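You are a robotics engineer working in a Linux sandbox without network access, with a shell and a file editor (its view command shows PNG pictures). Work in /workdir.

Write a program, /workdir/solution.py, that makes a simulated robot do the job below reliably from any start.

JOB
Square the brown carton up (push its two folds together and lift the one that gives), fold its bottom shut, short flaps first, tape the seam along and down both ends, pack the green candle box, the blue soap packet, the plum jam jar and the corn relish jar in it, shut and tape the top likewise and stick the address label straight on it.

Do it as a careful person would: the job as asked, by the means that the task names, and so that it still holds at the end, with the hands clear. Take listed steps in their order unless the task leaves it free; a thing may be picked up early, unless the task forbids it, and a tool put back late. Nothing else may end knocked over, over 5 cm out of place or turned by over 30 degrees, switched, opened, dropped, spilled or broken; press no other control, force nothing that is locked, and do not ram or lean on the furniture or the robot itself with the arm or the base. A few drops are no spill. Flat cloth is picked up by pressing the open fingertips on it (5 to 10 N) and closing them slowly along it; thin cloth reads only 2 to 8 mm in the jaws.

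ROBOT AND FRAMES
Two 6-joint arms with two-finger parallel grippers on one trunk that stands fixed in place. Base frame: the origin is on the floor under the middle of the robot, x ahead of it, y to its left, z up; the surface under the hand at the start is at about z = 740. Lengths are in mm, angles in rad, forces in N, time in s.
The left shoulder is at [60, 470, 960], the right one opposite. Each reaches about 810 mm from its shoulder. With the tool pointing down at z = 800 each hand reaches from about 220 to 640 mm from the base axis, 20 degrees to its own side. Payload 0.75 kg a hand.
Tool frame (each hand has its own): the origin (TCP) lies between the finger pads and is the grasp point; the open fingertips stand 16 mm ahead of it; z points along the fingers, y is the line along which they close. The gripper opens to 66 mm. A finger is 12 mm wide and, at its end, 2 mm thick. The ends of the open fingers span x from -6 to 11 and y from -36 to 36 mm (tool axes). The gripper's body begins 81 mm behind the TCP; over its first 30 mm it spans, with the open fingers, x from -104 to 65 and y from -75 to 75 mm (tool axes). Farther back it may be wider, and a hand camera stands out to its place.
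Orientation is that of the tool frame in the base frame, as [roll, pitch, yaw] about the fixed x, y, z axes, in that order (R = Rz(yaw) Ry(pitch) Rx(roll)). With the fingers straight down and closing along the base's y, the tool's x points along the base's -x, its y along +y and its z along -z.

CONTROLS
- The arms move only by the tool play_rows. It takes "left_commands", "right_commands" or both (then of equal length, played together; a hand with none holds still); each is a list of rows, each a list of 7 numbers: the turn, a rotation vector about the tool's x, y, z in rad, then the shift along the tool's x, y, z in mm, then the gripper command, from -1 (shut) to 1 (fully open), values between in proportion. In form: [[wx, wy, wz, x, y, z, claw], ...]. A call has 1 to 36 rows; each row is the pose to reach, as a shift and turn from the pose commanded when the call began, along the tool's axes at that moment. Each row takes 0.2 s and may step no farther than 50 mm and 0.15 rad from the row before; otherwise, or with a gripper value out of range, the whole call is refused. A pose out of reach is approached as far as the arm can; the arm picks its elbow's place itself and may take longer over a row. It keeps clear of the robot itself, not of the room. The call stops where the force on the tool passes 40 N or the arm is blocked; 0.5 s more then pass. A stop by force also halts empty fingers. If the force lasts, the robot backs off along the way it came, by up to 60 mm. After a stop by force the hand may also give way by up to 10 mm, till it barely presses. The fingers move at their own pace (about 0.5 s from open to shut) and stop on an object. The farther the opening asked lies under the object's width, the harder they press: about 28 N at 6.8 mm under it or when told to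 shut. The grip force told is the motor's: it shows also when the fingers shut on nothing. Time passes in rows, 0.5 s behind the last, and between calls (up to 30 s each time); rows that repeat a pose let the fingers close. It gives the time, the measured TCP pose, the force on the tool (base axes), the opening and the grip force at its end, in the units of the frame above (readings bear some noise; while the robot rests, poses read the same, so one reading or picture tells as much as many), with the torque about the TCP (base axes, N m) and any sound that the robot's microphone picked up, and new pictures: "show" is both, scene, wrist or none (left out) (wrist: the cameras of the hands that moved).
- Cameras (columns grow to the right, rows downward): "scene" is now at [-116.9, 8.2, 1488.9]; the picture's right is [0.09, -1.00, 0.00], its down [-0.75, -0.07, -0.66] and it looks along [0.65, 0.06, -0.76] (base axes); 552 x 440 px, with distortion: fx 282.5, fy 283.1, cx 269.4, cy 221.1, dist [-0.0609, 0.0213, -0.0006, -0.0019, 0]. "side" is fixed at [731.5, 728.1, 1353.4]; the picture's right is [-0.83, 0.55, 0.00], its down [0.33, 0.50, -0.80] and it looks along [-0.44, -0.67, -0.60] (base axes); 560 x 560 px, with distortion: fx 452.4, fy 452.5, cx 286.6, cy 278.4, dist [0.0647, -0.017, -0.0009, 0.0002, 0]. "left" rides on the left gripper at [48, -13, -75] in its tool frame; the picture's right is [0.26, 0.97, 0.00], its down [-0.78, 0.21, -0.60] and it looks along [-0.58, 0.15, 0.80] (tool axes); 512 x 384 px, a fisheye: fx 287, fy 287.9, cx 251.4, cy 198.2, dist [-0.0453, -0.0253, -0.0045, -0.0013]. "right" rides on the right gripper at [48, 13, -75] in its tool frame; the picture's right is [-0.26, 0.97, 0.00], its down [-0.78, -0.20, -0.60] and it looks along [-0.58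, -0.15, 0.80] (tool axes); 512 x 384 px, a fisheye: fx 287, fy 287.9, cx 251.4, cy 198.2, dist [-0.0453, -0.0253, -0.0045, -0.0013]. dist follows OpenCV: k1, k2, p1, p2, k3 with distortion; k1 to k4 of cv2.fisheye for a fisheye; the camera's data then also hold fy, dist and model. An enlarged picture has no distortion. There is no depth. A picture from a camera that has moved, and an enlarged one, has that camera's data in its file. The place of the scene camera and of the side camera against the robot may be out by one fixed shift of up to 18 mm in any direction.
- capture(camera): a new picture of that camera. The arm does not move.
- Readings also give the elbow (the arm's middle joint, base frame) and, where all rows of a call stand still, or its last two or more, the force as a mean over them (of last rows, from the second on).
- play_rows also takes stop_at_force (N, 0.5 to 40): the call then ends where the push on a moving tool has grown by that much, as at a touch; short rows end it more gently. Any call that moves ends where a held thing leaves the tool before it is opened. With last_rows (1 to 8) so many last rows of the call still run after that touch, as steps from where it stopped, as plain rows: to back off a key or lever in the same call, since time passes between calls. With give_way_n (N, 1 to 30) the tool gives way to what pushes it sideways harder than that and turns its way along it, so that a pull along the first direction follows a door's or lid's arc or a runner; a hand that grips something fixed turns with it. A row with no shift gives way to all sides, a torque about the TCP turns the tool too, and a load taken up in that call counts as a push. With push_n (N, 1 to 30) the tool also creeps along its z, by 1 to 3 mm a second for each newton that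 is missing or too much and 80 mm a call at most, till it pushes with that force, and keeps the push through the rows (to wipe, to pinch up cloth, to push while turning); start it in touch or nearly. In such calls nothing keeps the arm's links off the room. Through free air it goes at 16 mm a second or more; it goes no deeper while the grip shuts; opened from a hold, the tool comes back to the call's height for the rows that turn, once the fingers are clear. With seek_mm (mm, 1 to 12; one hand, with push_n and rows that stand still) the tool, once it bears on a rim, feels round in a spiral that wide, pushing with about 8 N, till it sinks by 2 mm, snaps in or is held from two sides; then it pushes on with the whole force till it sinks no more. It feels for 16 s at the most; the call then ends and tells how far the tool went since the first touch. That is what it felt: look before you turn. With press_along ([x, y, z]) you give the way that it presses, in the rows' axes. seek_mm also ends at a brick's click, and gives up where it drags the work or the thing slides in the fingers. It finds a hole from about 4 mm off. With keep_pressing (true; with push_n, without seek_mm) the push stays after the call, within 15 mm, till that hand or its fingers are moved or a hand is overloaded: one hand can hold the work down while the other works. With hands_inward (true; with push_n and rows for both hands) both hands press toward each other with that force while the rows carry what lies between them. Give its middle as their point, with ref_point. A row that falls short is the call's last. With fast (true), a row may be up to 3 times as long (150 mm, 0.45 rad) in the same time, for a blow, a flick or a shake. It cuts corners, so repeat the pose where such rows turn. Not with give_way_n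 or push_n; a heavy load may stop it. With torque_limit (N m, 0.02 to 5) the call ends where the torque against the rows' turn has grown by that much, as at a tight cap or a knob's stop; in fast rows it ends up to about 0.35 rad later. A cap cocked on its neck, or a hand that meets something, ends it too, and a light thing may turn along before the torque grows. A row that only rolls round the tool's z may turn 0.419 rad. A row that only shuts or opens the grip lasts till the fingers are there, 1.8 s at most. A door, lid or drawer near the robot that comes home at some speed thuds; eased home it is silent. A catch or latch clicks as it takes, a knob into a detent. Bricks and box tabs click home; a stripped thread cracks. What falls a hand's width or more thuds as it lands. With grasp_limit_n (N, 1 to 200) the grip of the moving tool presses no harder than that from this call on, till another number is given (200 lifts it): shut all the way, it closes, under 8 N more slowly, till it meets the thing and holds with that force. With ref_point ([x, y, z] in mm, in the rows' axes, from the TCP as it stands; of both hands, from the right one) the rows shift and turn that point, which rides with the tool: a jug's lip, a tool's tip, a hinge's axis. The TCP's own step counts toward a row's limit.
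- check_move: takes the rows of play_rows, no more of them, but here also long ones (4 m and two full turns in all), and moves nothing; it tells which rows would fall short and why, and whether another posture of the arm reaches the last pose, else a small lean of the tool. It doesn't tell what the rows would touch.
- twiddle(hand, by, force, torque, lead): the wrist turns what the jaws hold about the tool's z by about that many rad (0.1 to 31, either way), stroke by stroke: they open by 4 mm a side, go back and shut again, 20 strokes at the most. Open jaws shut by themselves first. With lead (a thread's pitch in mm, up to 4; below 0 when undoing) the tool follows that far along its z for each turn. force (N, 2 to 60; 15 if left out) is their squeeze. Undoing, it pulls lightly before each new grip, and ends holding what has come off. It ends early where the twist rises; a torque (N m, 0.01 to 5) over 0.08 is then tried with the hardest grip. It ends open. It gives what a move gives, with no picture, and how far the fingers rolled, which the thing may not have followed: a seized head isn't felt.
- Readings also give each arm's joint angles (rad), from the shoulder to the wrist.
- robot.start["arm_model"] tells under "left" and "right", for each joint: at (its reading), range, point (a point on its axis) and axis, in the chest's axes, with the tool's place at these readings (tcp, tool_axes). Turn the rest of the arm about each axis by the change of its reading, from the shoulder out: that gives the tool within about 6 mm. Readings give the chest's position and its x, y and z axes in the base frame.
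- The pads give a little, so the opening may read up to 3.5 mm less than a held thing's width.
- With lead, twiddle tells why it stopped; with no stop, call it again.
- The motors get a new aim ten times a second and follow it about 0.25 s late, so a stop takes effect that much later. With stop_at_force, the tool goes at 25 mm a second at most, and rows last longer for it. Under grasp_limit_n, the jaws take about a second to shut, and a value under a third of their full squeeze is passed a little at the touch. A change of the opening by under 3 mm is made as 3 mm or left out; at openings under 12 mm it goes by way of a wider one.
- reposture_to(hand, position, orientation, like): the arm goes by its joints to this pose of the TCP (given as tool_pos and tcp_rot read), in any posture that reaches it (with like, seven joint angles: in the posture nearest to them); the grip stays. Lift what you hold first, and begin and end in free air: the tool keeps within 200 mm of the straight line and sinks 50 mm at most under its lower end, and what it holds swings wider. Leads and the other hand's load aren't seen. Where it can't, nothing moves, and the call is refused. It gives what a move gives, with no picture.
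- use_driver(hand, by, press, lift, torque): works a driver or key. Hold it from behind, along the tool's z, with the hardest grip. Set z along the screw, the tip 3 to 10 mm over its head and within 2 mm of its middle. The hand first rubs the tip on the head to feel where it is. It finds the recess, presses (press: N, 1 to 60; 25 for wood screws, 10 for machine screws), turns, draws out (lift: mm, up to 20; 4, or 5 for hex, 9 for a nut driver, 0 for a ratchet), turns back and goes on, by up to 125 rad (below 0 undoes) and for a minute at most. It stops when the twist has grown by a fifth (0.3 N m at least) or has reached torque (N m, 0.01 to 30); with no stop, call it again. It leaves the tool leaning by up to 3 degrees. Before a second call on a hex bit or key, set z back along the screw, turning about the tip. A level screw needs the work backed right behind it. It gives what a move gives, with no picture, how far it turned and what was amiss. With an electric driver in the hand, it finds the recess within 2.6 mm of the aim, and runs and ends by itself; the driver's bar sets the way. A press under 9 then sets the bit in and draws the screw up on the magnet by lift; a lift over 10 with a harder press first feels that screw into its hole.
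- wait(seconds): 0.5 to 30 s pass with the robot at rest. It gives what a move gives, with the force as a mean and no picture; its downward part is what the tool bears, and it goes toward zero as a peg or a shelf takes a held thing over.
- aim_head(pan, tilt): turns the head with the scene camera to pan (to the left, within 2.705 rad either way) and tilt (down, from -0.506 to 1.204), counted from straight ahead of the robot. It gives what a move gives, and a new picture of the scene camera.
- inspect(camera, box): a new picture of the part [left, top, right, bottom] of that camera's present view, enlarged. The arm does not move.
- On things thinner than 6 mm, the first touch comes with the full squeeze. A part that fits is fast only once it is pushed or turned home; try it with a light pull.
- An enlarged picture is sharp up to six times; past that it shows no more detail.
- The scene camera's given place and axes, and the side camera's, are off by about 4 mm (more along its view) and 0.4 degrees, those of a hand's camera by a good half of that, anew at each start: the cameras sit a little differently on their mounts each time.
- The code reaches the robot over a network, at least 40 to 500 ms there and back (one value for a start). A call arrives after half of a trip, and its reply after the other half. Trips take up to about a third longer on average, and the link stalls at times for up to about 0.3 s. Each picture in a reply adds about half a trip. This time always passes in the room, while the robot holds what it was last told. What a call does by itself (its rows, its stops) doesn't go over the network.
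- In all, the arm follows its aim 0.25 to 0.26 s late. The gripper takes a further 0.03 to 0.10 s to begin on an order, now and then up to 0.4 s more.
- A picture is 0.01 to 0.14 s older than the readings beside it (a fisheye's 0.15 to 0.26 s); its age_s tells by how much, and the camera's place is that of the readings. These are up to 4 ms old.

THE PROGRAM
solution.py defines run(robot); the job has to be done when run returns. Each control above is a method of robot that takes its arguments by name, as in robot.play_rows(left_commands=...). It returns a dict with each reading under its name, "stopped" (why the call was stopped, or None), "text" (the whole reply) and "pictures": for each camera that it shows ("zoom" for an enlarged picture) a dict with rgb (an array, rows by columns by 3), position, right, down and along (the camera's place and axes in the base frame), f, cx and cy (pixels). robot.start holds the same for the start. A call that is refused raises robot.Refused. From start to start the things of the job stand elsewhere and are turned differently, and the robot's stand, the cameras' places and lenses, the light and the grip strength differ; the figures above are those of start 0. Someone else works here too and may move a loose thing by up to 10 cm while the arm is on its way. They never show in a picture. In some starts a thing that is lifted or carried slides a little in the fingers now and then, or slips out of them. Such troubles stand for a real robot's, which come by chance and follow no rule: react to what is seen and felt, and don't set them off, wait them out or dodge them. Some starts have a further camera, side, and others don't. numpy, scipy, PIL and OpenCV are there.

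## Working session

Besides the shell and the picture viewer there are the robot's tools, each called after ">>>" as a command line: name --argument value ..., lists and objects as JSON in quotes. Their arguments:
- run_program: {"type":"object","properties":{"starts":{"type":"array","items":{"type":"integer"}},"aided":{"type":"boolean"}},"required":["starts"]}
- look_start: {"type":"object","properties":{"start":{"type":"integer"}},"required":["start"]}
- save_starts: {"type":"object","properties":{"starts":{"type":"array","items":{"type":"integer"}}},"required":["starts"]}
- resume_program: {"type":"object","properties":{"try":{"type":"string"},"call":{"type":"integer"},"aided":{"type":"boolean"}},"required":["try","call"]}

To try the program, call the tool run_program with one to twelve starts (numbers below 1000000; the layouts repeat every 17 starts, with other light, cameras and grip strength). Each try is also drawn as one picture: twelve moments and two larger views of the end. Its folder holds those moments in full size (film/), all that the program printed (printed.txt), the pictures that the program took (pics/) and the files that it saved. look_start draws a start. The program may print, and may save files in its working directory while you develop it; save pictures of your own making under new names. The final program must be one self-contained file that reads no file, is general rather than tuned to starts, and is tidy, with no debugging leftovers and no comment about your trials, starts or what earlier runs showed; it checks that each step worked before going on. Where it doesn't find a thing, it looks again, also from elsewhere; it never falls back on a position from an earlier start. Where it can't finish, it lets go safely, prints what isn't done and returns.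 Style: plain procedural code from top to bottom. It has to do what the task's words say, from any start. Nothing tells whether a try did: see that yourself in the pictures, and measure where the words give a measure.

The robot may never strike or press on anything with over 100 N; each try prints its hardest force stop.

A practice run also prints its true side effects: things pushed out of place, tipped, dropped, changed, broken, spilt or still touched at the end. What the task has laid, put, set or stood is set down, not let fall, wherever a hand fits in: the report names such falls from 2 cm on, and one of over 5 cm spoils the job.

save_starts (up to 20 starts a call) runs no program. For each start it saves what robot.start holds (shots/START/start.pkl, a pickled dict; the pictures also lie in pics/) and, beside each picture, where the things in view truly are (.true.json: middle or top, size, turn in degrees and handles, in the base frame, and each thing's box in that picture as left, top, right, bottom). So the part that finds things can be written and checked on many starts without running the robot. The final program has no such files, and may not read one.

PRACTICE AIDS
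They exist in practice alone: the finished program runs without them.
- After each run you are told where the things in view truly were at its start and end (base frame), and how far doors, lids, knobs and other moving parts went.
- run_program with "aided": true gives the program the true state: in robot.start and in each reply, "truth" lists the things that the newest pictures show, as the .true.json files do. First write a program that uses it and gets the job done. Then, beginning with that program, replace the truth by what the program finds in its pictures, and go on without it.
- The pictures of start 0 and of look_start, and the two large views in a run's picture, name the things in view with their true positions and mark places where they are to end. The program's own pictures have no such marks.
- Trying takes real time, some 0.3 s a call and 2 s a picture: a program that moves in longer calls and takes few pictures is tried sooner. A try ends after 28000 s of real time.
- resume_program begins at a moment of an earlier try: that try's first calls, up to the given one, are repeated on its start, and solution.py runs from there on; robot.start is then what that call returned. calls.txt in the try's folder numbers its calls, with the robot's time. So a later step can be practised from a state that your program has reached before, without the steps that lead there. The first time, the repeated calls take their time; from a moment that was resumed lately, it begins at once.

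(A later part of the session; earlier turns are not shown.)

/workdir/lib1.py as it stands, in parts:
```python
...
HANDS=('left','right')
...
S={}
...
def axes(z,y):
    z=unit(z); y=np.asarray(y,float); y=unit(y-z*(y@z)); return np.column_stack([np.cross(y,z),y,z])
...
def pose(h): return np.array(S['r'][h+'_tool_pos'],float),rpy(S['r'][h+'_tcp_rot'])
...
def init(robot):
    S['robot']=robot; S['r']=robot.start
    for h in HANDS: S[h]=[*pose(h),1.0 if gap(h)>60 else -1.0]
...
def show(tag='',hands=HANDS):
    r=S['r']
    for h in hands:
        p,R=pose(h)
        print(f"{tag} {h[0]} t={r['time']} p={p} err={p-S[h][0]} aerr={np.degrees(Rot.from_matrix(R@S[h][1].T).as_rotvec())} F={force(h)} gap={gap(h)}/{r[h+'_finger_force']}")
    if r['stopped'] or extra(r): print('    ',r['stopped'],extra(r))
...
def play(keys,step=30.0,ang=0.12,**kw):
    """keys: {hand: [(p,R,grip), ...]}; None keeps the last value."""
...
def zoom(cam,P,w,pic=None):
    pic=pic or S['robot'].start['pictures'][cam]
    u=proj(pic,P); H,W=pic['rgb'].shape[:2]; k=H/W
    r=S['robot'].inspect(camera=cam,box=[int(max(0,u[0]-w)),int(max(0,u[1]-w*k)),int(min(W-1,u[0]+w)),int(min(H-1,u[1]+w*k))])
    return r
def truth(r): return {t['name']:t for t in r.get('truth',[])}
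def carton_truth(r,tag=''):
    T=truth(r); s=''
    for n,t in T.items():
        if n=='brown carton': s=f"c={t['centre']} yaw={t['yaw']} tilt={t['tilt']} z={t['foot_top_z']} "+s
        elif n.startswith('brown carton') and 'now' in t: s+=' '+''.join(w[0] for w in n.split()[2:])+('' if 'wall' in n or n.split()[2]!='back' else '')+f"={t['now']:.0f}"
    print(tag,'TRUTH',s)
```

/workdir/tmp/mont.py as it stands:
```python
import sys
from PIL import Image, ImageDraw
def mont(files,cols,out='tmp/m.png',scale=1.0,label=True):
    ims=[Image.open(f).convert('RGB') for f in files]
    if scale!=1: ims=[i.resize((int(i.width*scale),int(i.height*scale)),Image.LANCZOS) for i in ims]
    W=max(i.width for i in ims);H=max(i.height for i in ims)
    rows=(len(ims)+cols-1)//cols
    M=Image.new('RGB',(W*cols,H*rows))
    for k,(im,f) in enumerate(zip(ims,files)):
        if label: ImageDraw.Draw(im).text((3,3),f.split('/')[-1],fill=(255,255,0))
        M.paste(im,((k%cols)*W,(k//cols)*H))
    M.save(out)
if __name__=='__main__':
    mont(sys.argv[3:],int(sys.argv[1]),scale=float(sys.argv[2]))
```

>>> run_program --starts '[3]'

```text
start 3: the program ran to its end; ended at 18 s after 10 calls; force stops 0; side effects: none; picture: runs/007_start3/film.png
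truly, at the start (base frame, mm): brown carton middle [415.0, 5.0, 742.0], turned -90.0 degrees; green candle box middle [415.0, 325.0, 760.0], turned 98.0 degrees; brown carton inside top [370.0, 5.0, 828.0], turned -90.0 degrees; blue soap packet middle [410.0, 198.0, 755.0], turned -4.0 degrees; plum jam jar middle [311.0, 368.0, 773.0], turned 159.0 degrees; corn relish jar middle [305.0, 205.0, 773.0], turned -90.0 degrees; address label middle [495.0, -400.0, 815.0], turned -90.0 degrees; red tape gun middle [550.0, 306.0, 769.0], turned -82.0 degrees; brown carton front bottom flap middle [321.0, 5.0, 742.0], turned to 0.0 degrees (shut 90.0, open 0.0); brown carton left bottom flap middle [325.0, 40.0, 749.0], turned to 0.0 degrees (shut 90.0, open 0.0); brown carton back bottom flap middle [321.0, -165.0, 752.0], turned to 0.0 degrees (shut 90.0, open 0.0); brown carton left wall middle [415.0, 40.0, 749.0], turned to 2.0 degrees (shut 90.0, open 0.0); brown carton back wall middle [415.0, -165.0, 752.0], turned to 178.0 degrees (shut 90.0, open 0.0); brown carton left top flap middle [505.0, 40.0, 749.0], turned to 0.0 degrees (shut 90.0, open 0.0); brown carton front top flap middle [509.0, 5.0, 742.0], turned to 0.0 degrees (shut 90.0, open 0.0); brown carton back top flap middle [509.0, -165.0, 752.0], turned to 0.0 degrees (shut 90.0, open 0.0)
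truly, at the end (base frame, mm): brown carton middle [415.0, 5.0, 742.0], turned -90.0 degrees; green candle box middle [415.0, 325.0, 760.0], turned 98.0 degrees; brown carton inside top [370.0, 5.0, 828.0], turned -90.0 degrees; blue soap packet middle [410.0, 198.0, 755.0], turned -4.0 degrees; plum jam jar middle [311.0, 368.0, 773.0], turned 159.0 degrees; corn relish jar middle [305.0, 205.0, 773.0], turned -90.0 degrees; address label middle [495.0, -400.0, 815.0], turned -90.0 degrees; brown carton left wall middle [415.0, 40.0, 749.0], turned to 2.0 degrees (shut 90.0, open 0.0); brown carton left bottom flap middle [325.0, 40.0, 749.0], turned to 0.0 degrees (shut 90.0, open 0.0); brown carton front bottom flap middle [321.0, 5.0, 742.0], turned to 0.0 degrees (shut 90.0, open 0.0); brown carton left top flap middle [505.0, 40.0, 749.0], turned to 0.0 degrees (shut 90.0, open 0.0); brown carton front top flap middle [509.0, 5.0, 742.0], turned to 0.0 degrees (shut 90.0, open 0.0); brown carton back wall middle [415.0, -165.0, 752.0], turned to 178.0 degrees (shut 90.0, open 0.0); brown carton back bottom flap middle [321.0, -165.0, 752.0], turned to 0.0 degrees (shut 90.0, open 0.0); brown carton back top flap middle [509.0, -165.0, 752.0], turned to 0.0 degrees (shut 90.0, open 0.0); brown carton right wall middle [415.0, -200.0, 745.0], turned to 2.0 degrees (shut 90.0, open 0.0)
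truly, parts that move: brown carton front bottom flap turns from 90 (shut) to 0 (open) degrees: 0 at the start, 0 to 0 on the way, 0 at the end; brown carton left bottom flap turns from 90 (shut) to 0 (open) degrees: 0 at the start, 0 to 0 on the way, 0 at the end; brown carton back bottom flap turns from 90 (shut) to 0 (open) degrees: 0 at the start, 0 to 0 on the way, 0 at the end; brown carton left wall turns from 90 (shut) to 0 (open) degrees: 2 at the start, 2 to 2 on the way, 2 at the end; brown carton back wall turns from 90 (shut) to 0 (open) degrees: 178 at the start, 178 to 178 on the way, 178 at the end; brown carton left top flap turns from 90 (shut) to 0 (open) degrees: 0 at the start, 0 to 0 on the way, 0 at the end; brown carton front top flap turns from 90 (shut) to 0 (open) degrees: 0 at the start, 0 to 0 on the way, 0 at the end; brown carton back top flap turns from 90 (shut) to 0 (open) degrees: 0 at the start, 0 to 0 on the way, 0 at the end
[array([ 0.66,  0.79,  1.62,  2.06,  1.11, -0.1 ]), array([ 0.66,  0.79,  1.62, -1.08, -1.11,  3.05])]
 l t=8.1 p=[422.  -10.2 905. ] err=[ 2.   -0.24  6.89] aerr=[-0.17 -0.9  -0.63] F=[1.  0.4 1.5] gap=0.0/18.5
 l t=14.2 p=[422.6 -10.3 902. ] err=[ 2.6  -0.34  3.89] aerr=[-0.12 -0.51  0.02] F=[ 0.8 -0.5  1. ] gap=0.0/17.6
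 l t=17.8 p=[420.9 -10.3 899.6] err=[ 0.9  -0.34  1.49] aerr=[0.57 9.37 0.11] F=[-2.7  3.   1.5] gap=0.0/18.2
     None ['left hand out of reach, approached as far as the arm can: row 13 (row 13: joint 6 at its end (1 is at the shoulder); short by 2.0 mm and 0.052 rad)']
[-113.5    1.9 1493.1]
```

```bash
cd /workdir; python3 tmp/mont.py 2 1.4 runs/007_start3/pics/*zoom.png; cat runs/007_start3/pics/*zoom.json
```

```text
{"position": [-113.5, 1.9, 1493.1], "right": [0.0205, -0.9998, 0.0], "down": [-0.7239, -0.0149, -0.6897], "along": [0.6896, 0.0141, -0.7241], "f": 1542.0, "cx": 408.4, "cy": 184.0, "age_s": 0.019}{"position": [-113.5, 1.9, 1493.1], "right": [0.0205, -0.9998, 0.0], "down": [-0.7239, -0.0148, -0.6897], "along": [0.6896, 0.0141, -0.724], "f": 1542.0, "cx": 408.4, "cy": 184.0, "age_s": 0.024}{"position": [-113.5, 1.9, 1493.1], "right": [0.0205, -0.9998, 0.0], "down": [-0.7239, -0.0148, -0.6897], "along": [0.6896, 0.0141, -0.724], "f": 1542.0, "cx": 408.4, "cy": 184.0, "age_s": 0.02}{"position": [-113.5, 1.9, 1493.1], "right": [0.0205, -0.9998, 0.0], "down": [-0.7239, -0.0148, -0.6897], "along": [0.6896, 0.0141, -0.724], "f": 1542.0, "cx": 408.4, "cy": 184.0, "age_s": 0.03}
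```

View /workdir/tmp/m.png

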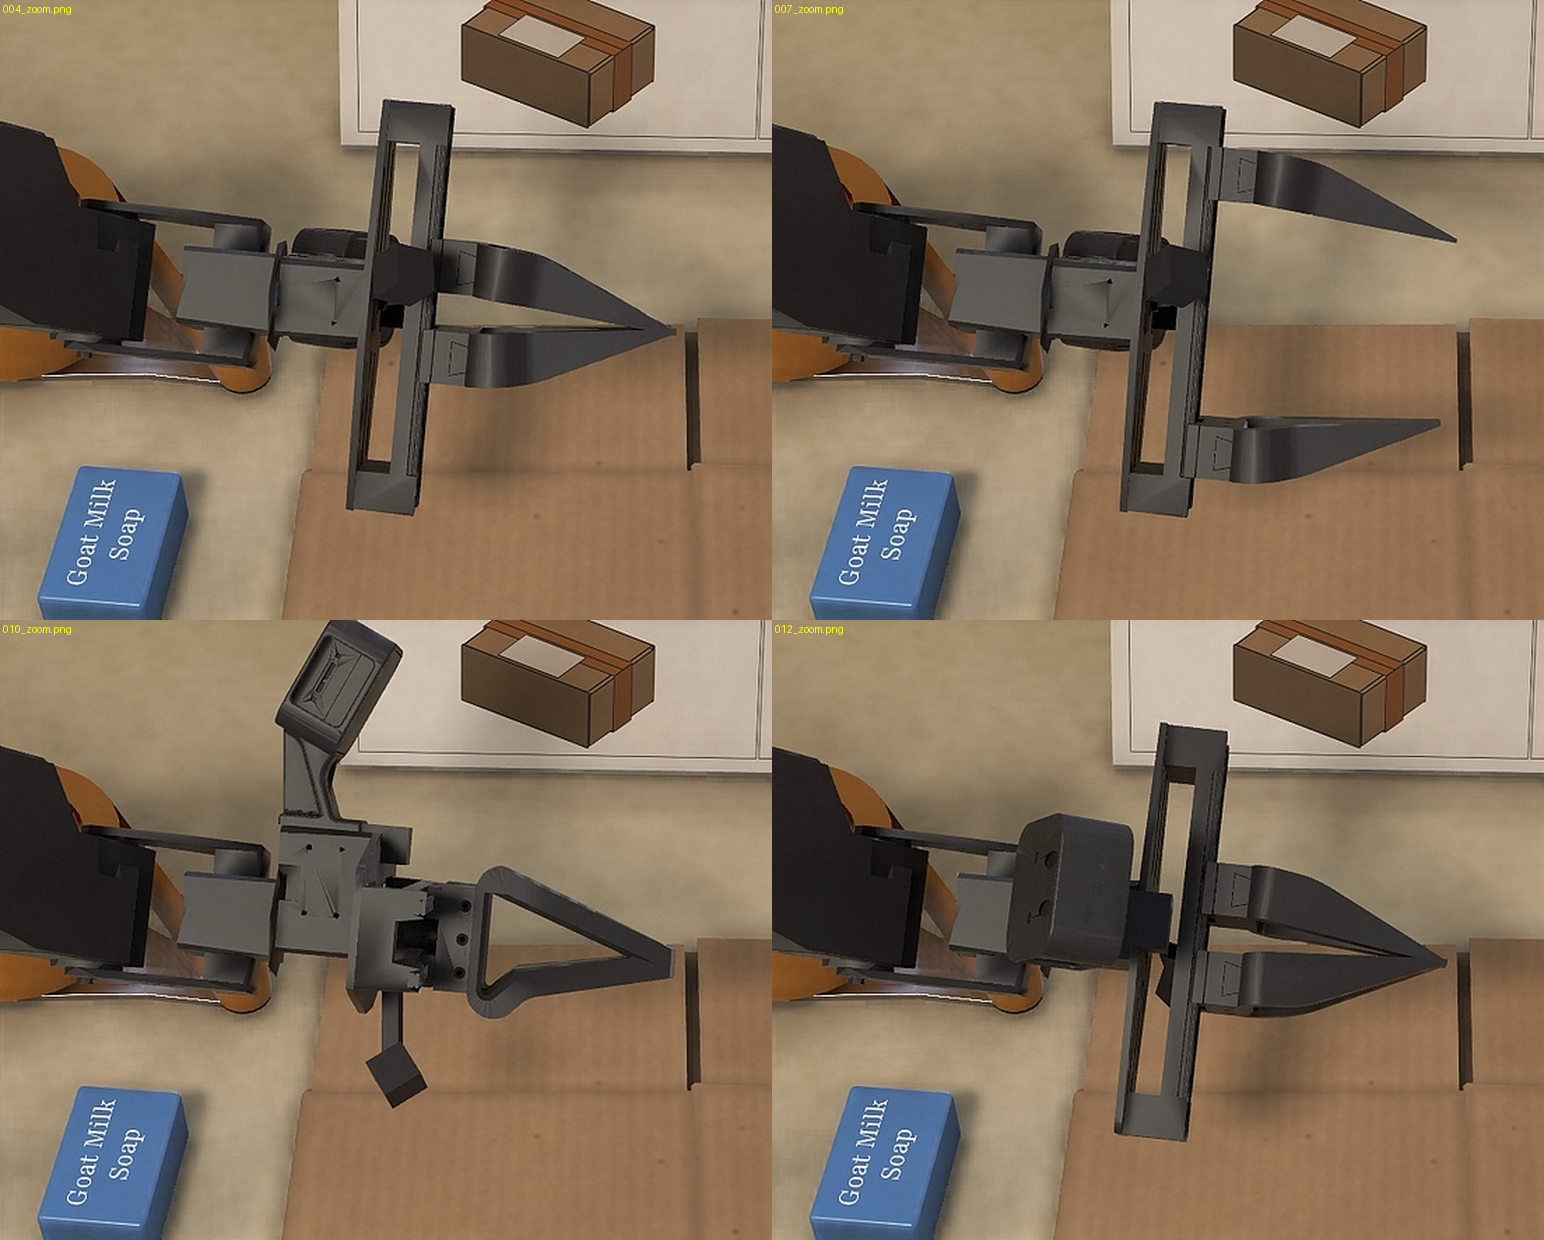

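```bash
cd /workdir
cat lib1.py > solution.py; cat >> solution.py <<'E'
def settle(h,p,R):
    # shift the model of the commanded pose so that the measured one is at p
    pm,Rm=pose(h); S[h][0]=pm; S[h][1]=Rm
def run(robot):
    init(robot); T=truth(robot.start)
    c=np.array(T['brown carton']['centre']); yaw=np.radians(T['brown carton']['yaw'])
    u=-np.array([np.cos(yaw),np.sin(yaw),0]); a=np.cross(u,Z)   # u: to the left, a: away
    L=c+122*u; Rr=c-292*u; L[2]=Rr[2]=740
    RL=axes(-Z-0.1*u,u); RR=axes(-Z+0.2*u,u)
    tip=lambda P,R: P-16*R[:,2]
    play({'left':[(tip(L+15*u+Z*150,RL),RL,-1),(tip(L+15*u+Z*30,RL),)],'right':[(tip(Rr-15*u+Z*150,RR),RR,-1),(tip(Rr-15*u+Z*30,RR),)]})
    for h in HANDS: S[h][:2]=pose(h)
    play({'left':[(tip(L+15*u+Z*2.5,RL),RL)],'right':[(tip(Rr-15*u+Z*2,RR),RR)]},step=10); show('low')
    for d in (5,0,-3,-6):
        play({'left':[(tip(L+d*u+Z*2.5,RL),RL)],'right':[(tip(Rr-d*u+Z*2,RR),RR)]},step=5); show(f'd={d}')
    carton_truth(zoom('side',c-85*u+Z*50,170))
    d=-6
    prev=2
    for th in (10,25,45):
        kl=[];kr=[]
        for t in np.linspace(prev,th,6)[1:]:
            s=170*(1-np.cos(np.radians(t))); hgt=170*np.sin(np.radians(t))
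            kl.append((tip(L+(d-s)*u+Z*2.5,RL),)); kr.append((tip(Rr-d*u+Z*(hgt-4),RR),))
        play({'left':kl,'right':kr}); show(f'th={th}'); prev=th
        carton_truth(zoom('side',c-85*u+Z*50,170))
E
```

```text
(no output)
```

>>> run_program --starts '[3]' --aided true

```text
start 3: the program ran to its end; ended at 15 s after 13 calls; force stops 1, the hardest at 40 N; side effects: farm carton back is still touched; farm carton left is still touched; picture: runs/008_start3/film.png
truly, at the start (base frame, mm): brown carton middle [415.0, 5.0, 742.0], turned -90.0 degrees; green candle box middle [415.0, 325.0, 760.0], turned 98.0 degrees; brown carton inside top [370.0, 5.0, 828.0], turned -90.0 degrees; blue soap packet middle [410.0, 198.0, 755.0], turned -4.0 degrees; plum jam jar middle [311.0, 368.0, 773.0], turned 159.0 degrees; corn relish jar middle [305.0, 205.0, 773.0], turned -90.0 degrees; address label middle [495.0, -400.0, 815.0], turned -90.0 degrees; red tape gun middle [550.0, 306.0, 769.0], turned -82.0 degrees; brown carton front bottom flap middle [321.0, 5.0, 742.0], turned to 0.0 degrees (shut 90.0, open 0.0); brown carton left bottom flap middle [325.0, 40.0, 749.0], turned to 0.0 degrees (shut 90.0, open 0.0); brown carton back bottom flap middle [321.0, -165.0, 752.0], turned to 0.0 degrees (shut 90.0, open 0.0); brown carton left wall middle [415.0, 40.0, 749.0], turned to 2.0 degrees (shut 90.0, open 0.0); brown carton back wall middle [415.0, -165.0, 752.0], turned to 178.0 degrees (shut 90.0, open 0.0); brown carton left top flap middle [505.0, 40.0, 749.0], turned to 0.0 degrees (shut 90.0, open 0.0); brown carton front top flap middle [509.0, 5.0, 742.0], turned to 0.0 degrees (shut 90.0, open 0.0); brown carton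 back top flap middle [509.0, -165.0, 752.0], turned to 0.0 degrees (shut 90.0, open 0.0)
truly, at the end (base frame, mm): brown carton middle [423.0, -14.0, 767.0], turned -92.0 degrees; green candle box middle [415.0, 325.0, 760.0], turned 98.0 degrees; brown carton inside top [379.0, 6.0, 852.0], turned -92.0 degrees; blue soap packet middle [375.0, 154.0, 762.0], turned 20.0 degrees; plum jam jar middle [311.0, 368.0, 773.0], turned 159.0 degrees; corn relish jar middle [305.0, 205.0, 773.0], turned -90.0 degrees; address label middle [495.0, -400.0, 815.0], turned -90.0 degrees; brown carton left wall middle [424.0, 22.0, 767.0], turned to 2.1 degrees (shut 90.0, open 0.0); brown carton right wall middle [417.0, -214.0, 815.0], turned to 2.1 degrees (shut 90.0, open 0.0); brown carton left bottom flap middle [334.0, 25.0, 767.0], turned to 0.0 degrees (shut 90.0, open 0.0); brown carton left top flap middle [514.0, 19.0, 767.0], turned to 0.0 degrees (shut 90.0, open 0.0); brown carton back wall middle [418.0, -178.0, 814.0], turned to 177.9 degrees (shut 90.0, open 0.0); brown carton right bottom flap middle [327.0, -210.0, 815.0], turned to -0.0 degrees (shut 90.0, open 0.0); brown carton front bottom flap middle [329.0, -11.0, 767.0], turned to 0.0 degrees (shut 90.0, open 0.0); brown carton front top flap middle [517.0, -17.0, 767.0], turned to 0.0 degrees (shut 90.0, open 0.0); brown carton back bottom flap middle [324.0, -174.0, 814.0], turned to 0.0 degrees (shut 90.0, open 0.0)
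truly, parts that move: brown carton front bottom flap turns from 90 (shut) to 0 (open) degrees: 0 at the start, 0 to 0 on the way, 0 at the end; brown carton left bottom flap turns from 90 (shut) to 0 (open) degrees: 0 at the start, 0 to 0 on the way, 0 at the end; brown carton back bottom flap turns from 90 (shut) to 0 (open) degrees: 0 at the start, 0 to 0 on the way, 0 at the end; brown carton left wall turns from 90 (shut) to 0 (open) degrees: 2 at the start, 2 to 2.1 on the way, 2.1 at the end; brown carton back wall turns from 90 (shut) to 0 (open) degrees: 178 at the start, 177.9 to 178 on the way, 177.9 at the end; brown carton left top flap turns from 90 (shut) to 0 (open) degrees: 0 at the start, 0 to 0 on the way, 0 at the end; brown carton front top flap turns from 90 (shut) to 0 (open) degrees: 0 at the start, 0 to 0 on the way, 0 at the end; brown carton back top flap turns from 90 (shut) to 0 (open) degrees: 0 at the start, 0 to 0 on the way, 0 at the end
[ 0.6   0.24 -0.39] aerr=[0.18 0.   0.03] F=[1.  0.9 2.1] gap=0.0/17.1
d=5 l t=6.1 p=[413.8 139.3 757.1] err=[-1.2   5.71 -1.32] aerr=[0.23 0.17 0.09] F=[-6.6 10.1  9.1] gap=0.0/18.1
d=5 r t=6.1 p=[ 415.1 -304.1  756. ] err=[ 0.1  -8.96 -1.69] aerr=[ 0.01  0.11 -0.38] F=[-2.4 -7.3  8.2] gap=0.0/17.1
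d=0 l t=7.0 p=[414.7 136.7 757.4] err=[-0.3   8.11 -1.02] aerr=[0.41 0.12 0.21] F=[-6.6 10.5 11.8] gap=0.0/18.2
d=0 r t=7.0 p=[ 414.  -296.7  755.8] err=[-1.   -6.56 -1.89] aerr=[-0.1   0.11 -0.09] F=[-3.6 -4.8  3.1] gap=0.0/16.8
d=-3 l t=7.8 p=[415.2 133.5 757.4] err=[ 0.2   7.91 -1.02] aerr=[0.35 0.   0.32] F=[-5.2  9.7 10. ] gap=0.0/17.7
d=-3 r t=7.8 p=[ 413.9 -294.   755.9] err=[-1.1  -6.86 -1.79] aerr=[ 0.01  0.23 -0.32] F=[-5.5 -5.8  7. ] gap=0.0/17.2
d=-6 l t=8.7 p=[415.5 131.1 757.4] err=[ 0.5   8.51 -1.02] aerr=[0.35 0.   0.32] F=[-6.7 12.5 10.3] gap=0.0/18.4
d=-6 r t=8.7 p=[ 414.  -290.7  755.8] err=[-1.   -6.56 -1.89] aerr=[-0.1   0.23 -0.21] F=[-4.1 -7.   3.5] gap=0.0/17.3
 TRUTH c=[415.0, 7.0, 742.0] yaw=-90.0 tilt=0 z=[740.0, 744.0]  lw=2 lbf=0 ltf=0 bw=178 fbf=0 ftf=0 bbf=0 btf=0
th=10 l t=10.5 p=[416.3 130.4 757.4] err=[ 1.3  10.39 -1.02] aerr=[0.52 0.17 0.49] F=[-8.4 14.3 11.5] gap=0.0/18.6
th=10 r t=10.5 p=[ 407.4 -290.8  764.2] err=[ -7.6   -6.66 -17.01] aerr=[-0.73  2.01 -0.31] F=[ 1.3 -3.  -4.6] gap=0.0/17.6
 TRUTH c=[413.0, 6.0, 744.0] yaw=-91.0 tilt=1 z=[740.0, 748.0]  lw=2 lbf=0 ltf=0 bw=178 fbf=0 ftf=0 bbf=0 btf=0
th=25 l t=12.4 p=[419.6 123.4 757.3] err=[ 4.6  16.74 -1.12] aerr=[1.21 0.3  0.89] F=[-10.1  21.9  16.6] gap=0.0/18.3
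th=25 r t=12.4 p=[ 407.  -293.7  805. ] err=[ -8.    -9.56 -18.53] aerr=[-1.19  2.29 -0.18] F=[-0.5 -6.2 -2.3] gap=0.0/17.2
 TRUTH c=[416.0, -1.0, 756.0] yaw=-92.0 tilt=7 z=[740.0, 773.0]  lw=2 lbf=0 ltf=0 bw=178 fbf=0 ftf=0 bbf=0 btf=0
th=45 l t=14.2 p=[427.2 108.3 757.5] err=[0. 0. 0.] aerr=[0. 0. 0.] F=[ 5.4 -5.2  4.4] gap=0.0/18.8
th=45 r t=14.2 p=[ 412.8 -301.   844.9] err=[0. 0. 0.] aerr=[0. 0. 0.] F=[ 1.1 -3.   1.8] gap=0.0/17.4
     stopped in row 5 (left hand): the force on the tool passed its limit at 40 N (the readings are from after the stop); the commanded pose is now the measured one ['stops so far: 1, the hardest at 40 N', 'stopped in row 5 (left hand): the force on the tool passed its limit at 40 N (the readings are from after the stop); the commanded pose is now the measured one']
 TRUTH c=[423.0, -14.0, 767.0] yaw=-92.0 tilt=12 z=[740.0, 795.0]  lw=2 lbf=0 ltf=0 bw=178 fbf=0 ftf=0 bbf=0 btf=0
```

```bash
cd /workdir; python3 tmp/mont.py 2 1.0 runs/008_start3/pics/*zoom.png
```

```text
(no output)
```

View /workdir/tmp/m.png

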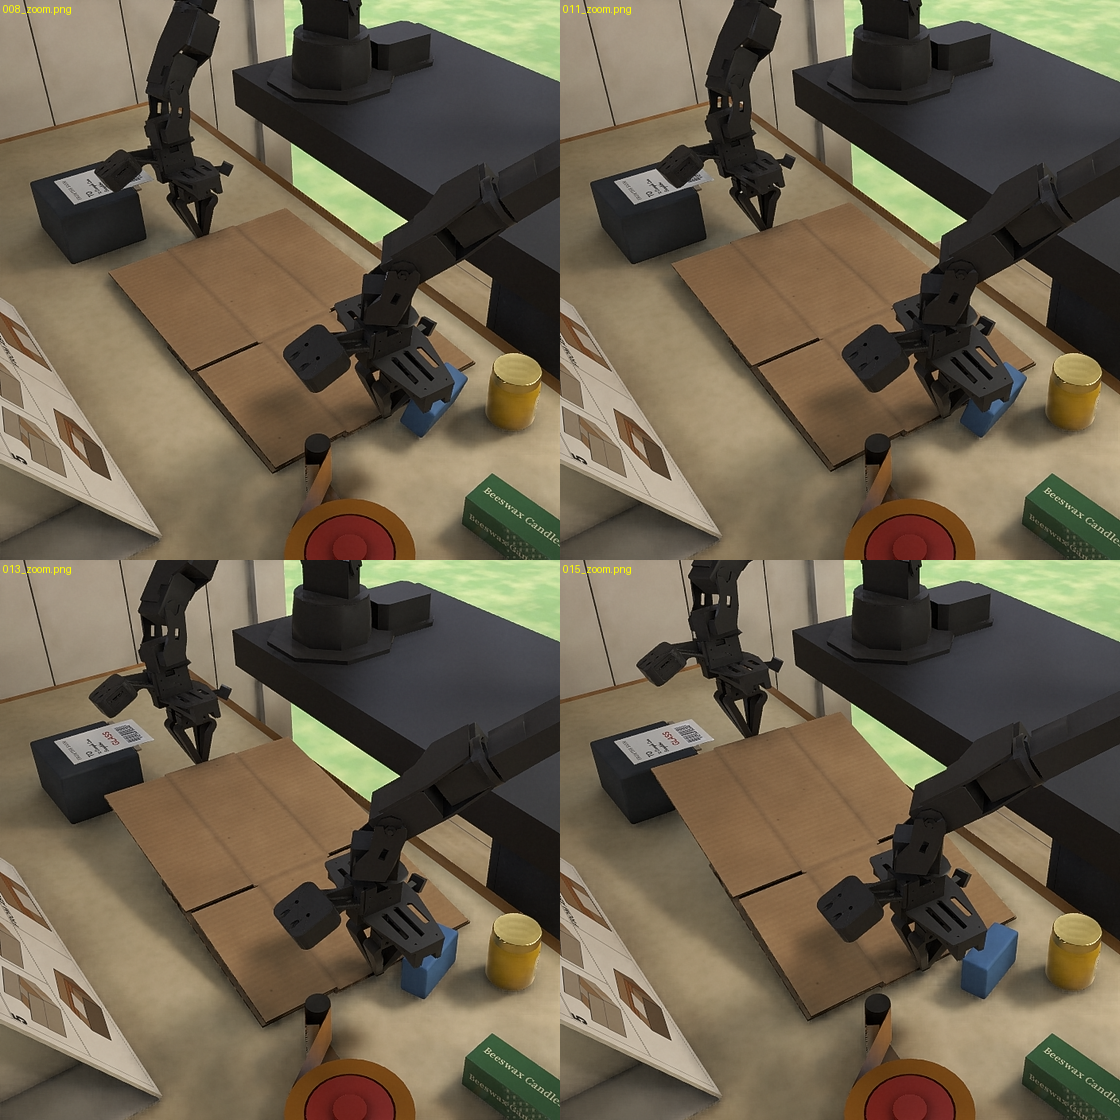

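```bash
cd /workdir; head -c 700 runs/008_start3/printed.txt; python3 tmp/mont.py 3 1.0 runs/008_start3/film/0[0-5]*.png; cat lib1.py > solution.py; cat >> solution.py <<'E'
import pickle
def run(robot):
    init(robot); log=[]
    def rec(tag):
        r=S['r']; log.append((tag,{h:(S[h][0].copy(),S[h][1].copy()) for h in HANDS},{k:v for k,v in r.items() if k not in('pictures','truth')}))
    rec('start')
    S['r']=robot.wait(seconds=1); rec('wait')
    D=axes(-Z,Y)
    PL=np.array([420,150,900.]);PR=np.array([420,-250,900.])
    play({'left':[(PL,D)],'right':[(PR,D)]}); rec('go')
    for d in (Z,X,Y):
        for s in (-30,-27,-24,-21,-18,-15,0,30,27,24,21,18,15,0):
            play({'left':[(PL+s*d,D)],'right':[(PR+s*d,D)]}); rec(f'{d}{s}')
    S['r']=robot.wait(seconds=3); rec('wait')
    rng=np.random.default_rng(0)
    for k in range(12):
        R=Rot.from_rotvec(rng.normal(size=3)*0.25).as_matrix()@D; d=rng.uniform(-60,60,3)
        play({'left':[(PL+d,R)],'right':[(PR+d,R)]}); rec('rnd')
    pickle.dump(log,open('log.pkl','wb'))
E
```

```text
low l t=5.1 p=[413.6 140.2 758.7] err=[-1.4  -3.39  0.28] aerr=[-0.51 -0.17  0.09] F=[ 1.8 -2.4  1.9] gap=0.0/18.2
low r t=5.1 p=[ 415.6 -304.9  757.3] err=[ 0.6   0.24 -0.39] aerr=[0.18 0.   0.03] F=[1.  0.9 2.1] gap=0.0/17.1
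d=5 l t=6.1 p=[413.8 139.3 757.1] err=[-1.2   5.71 -1.32] aerr=[0.23 0.17 0.09] F=[-6.6 10.1  9.1] gap=0.0/18.1
d=5 r t=6.1 p=[ 415.1 -304.1  756. ] err=[ 0.1  -8.96 -1.69] aerr=[ 0.01  0.11 -0.38] F=[-2.4 -7.3  8.2] gap=0.0/17.1
d=0 l t=7.0 p=[414.7 136.7 757.4] err=[-0.3   8.11 -1.02] aerr=[0.41 0.12 0.21] F=[-6.6 10.5 11.8] gap=0.0/18.2
d=0 r t=7.0 p=[ 414.  -296.7  755.8] err=[-1.   -6.56 -1.89] aerr=[-0.1   0.11 -0.09] F=[-3.6 -4.8  3.1] gap=0.0/16.8
d=-3 l t=7.8 
```

View /workdir/tmp/m.png

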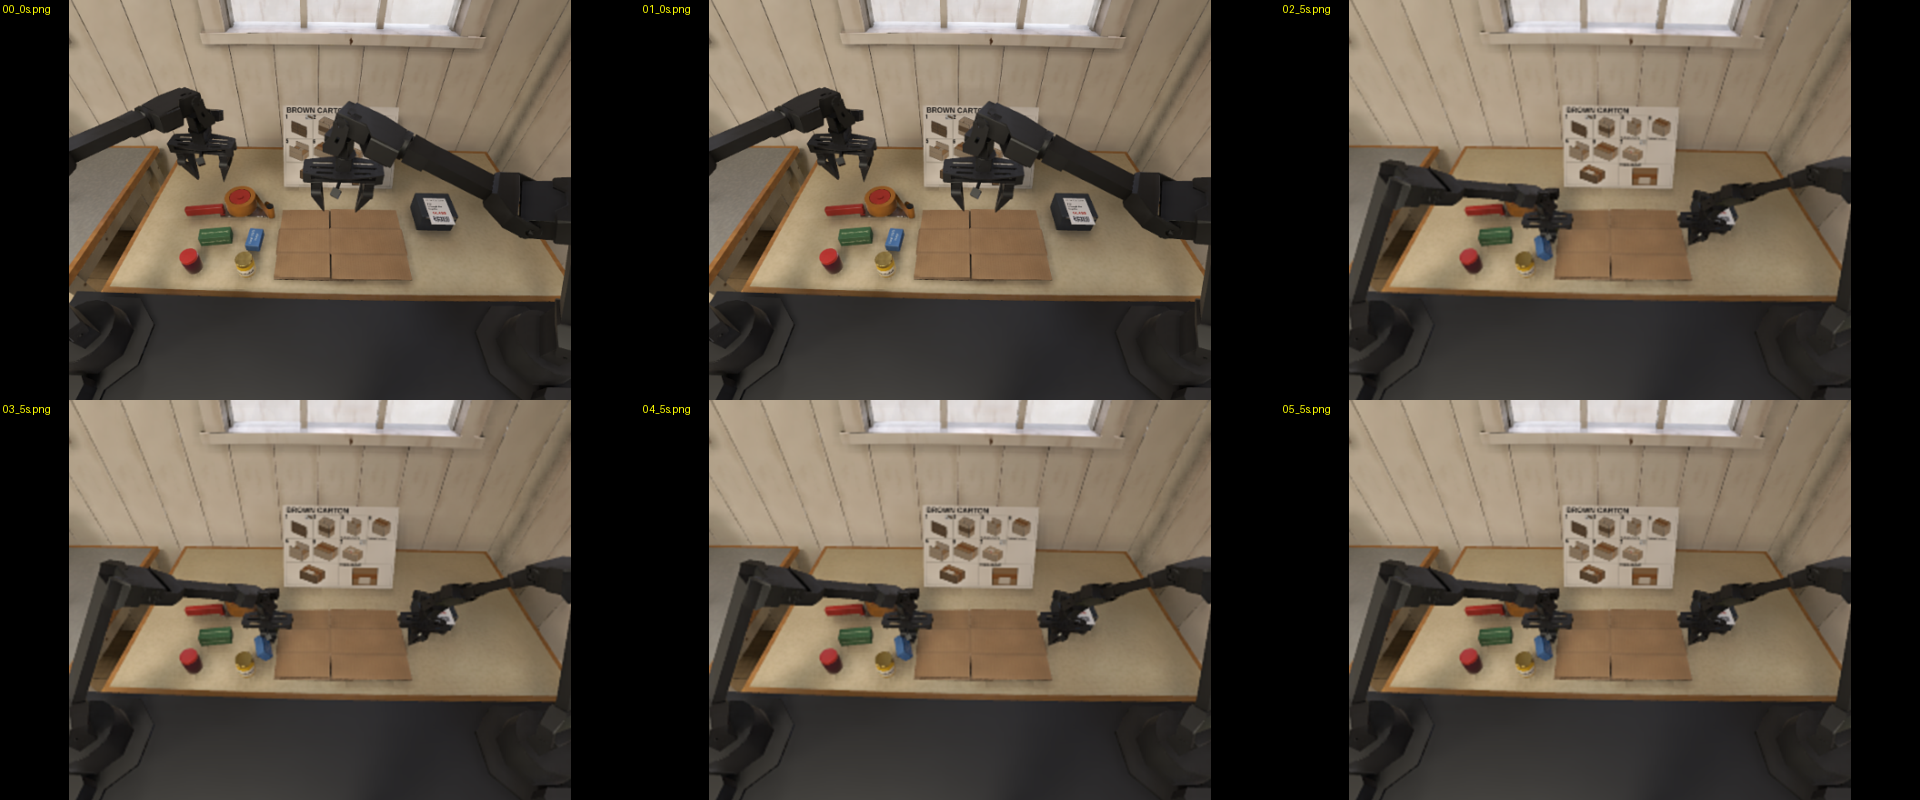

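>>> run_program --starts '[3]'

```text
start 3: the program ran to its end; ended at 65 s after 57 calls; force stops 0; side effects: none; picture: runs/009_start3/film.png
truly, at the start (base frame, mm): brown carton middle [415.0, 5.0, 742.0], turned -90.0 degrees; green candle box middle [415.0, 325.0, 760.0], turned 98.0 degrees; brown carton inside top [370.0, 5.0, 828.0], turned -90.0 degrees; blue soap packet middle [410.0, 198.0, 755.0], turned -4.0 degrees; plum jam jar middle [311.0, 368.0, 773.0], turned 159.0 degrees; corn relish jar middle [305.0, 205.0, 773.0], turned -90.0 degrees; address label middle [495.0, -400.0, 815.0], turned -90.0 degrees; red tape gun middle [550.0, 306.0, 769.0], turned -82.0 degrees; brown carton front bottom flap middle [321.0, 5.0, 742.0], turned to 0.0 degrees (shut 90.0, open 0.0); brown carton left bottom flap middle [325.0, 40.0, 749.0], turned to 0.0 degrees (shut 90.0, open 0.0); brown carton back bottom flap middle [321.0, -165.0, 752.0], turned to 0.0 degrees (shut 90.0, open 0.0); brown carton left wall middle [415.0, 40.0, 749.0], turned to 2.0 degrees (shut 90.0, open 0.0); brown carton back wall middle [415.0, -165.0, 752.0], turned to 178.0 degrees (shut 90.0, open 0.0); brown carton left top flap middle [505.0, 40.0, 749.0], turned to 0.0 degrees (shut 90.0, open 0.0); brown carton front top flap middle [509.0, 5.0, 742.0], turned to 0.0 degrees (shut 90.0, open 0.0); brown carton back top flap middle [509.0, -165.0, 752.0], turned to 0.0 degrees (shut 90.0, open 0.0)
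truly, at the end (base frame, mm): brown carton middle [415.0, 5.0, 742.0], turned -90.0 degrees; green candle box middle [415.0, 325.0, 760.0], turned 98.0 degrees; brown carton inside top [370.0, 5.0, 828.0], turned -90.0 degrees; blue soap packet middle [410.0, 198.0, 755.0], turned -4.0 degrees; plum jam jar middle [311.0, 368.0, 773.0], turned 159.0 degrees; corn relish jar middle [305.0, 205.0, 773.0], turned -90.0 degrees; address label middle [495.0, -400.0, 815.0], turned -90.0 degrees; brown carton back wall middle [415.0, -165.0, 752.0], turned to 178.0 degrees (shut 90.0, open 0.0); brown carton back bottom flap middle [321.0, -165.0, 752.0], turned to 0.0 degrees (shut 90.0, open 0.0); brown carton left bottom flap middle [325.0, 40.0, 749.0], turned to 0.0 degrees (shut 90.0, open 0.0); brown carton left wall middle [415.0, 40.0, 749.0], turned to 2.0 degrees (shut 90.0, open 0.0); brown carton back top flap middle [509.0, -165.0, 752.0], turned to 0.0 degrees (shut 90.0, open 0.0); brown carton front bottom flap middle [321.0, 5.0, 742.0], turned to 0.0 degrees (shut 90.0, open 0.0); brown carton left top flap middle [505.0, 40.0, 749.0], turned to 0.0 degrees (shut 90.0, open 0.0); red tape gun middle [550.0, 306.0, 769.0], turned -82.0 degrees; label feeder middle [521.0, -400.0, 777.0], turned -90.0 degrees
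truly, parts that move: brown carton front bottom flap turns from 90 (shut) to 0 (open) degrees: 0 at the start, 0 to 0 on the way, 0 at the end; brown carton left bottom flap turns from 90 (shut) to 0 (open) degrees: 0 at the start, 0 to 0 on the way, 0 at the end; brown carton back bottom flap turns from 90 (shut) to 0 (open) degrees: 0 at the start, 0 to 0 on the way, 0 at the end; brown carton left wall turns from 90 (shut) to 0 (open) degrees: 2 at the start, 2 to 2 on the way, 2 at the end; brown carton back wall turns from 90 (shut) to 0 (open) degrees: 178 at the start, 178 to 178 on the way, 178 at the end; brown carton left top flap turns from 90 (shut) to 0 (open) degrees: 0 at the start, 0 to 0 on the way, 0 at the end; brown carton front top flap turns from 90 (shut) to 0 (open) degrees: 0 at the start, 0 to 0 on the way, 0 at the end; brown carton back top flap turns from 90 (shut) to 0 (open) degrees: 0 at the start, 0 to 0 on the way, 0 at the end
```

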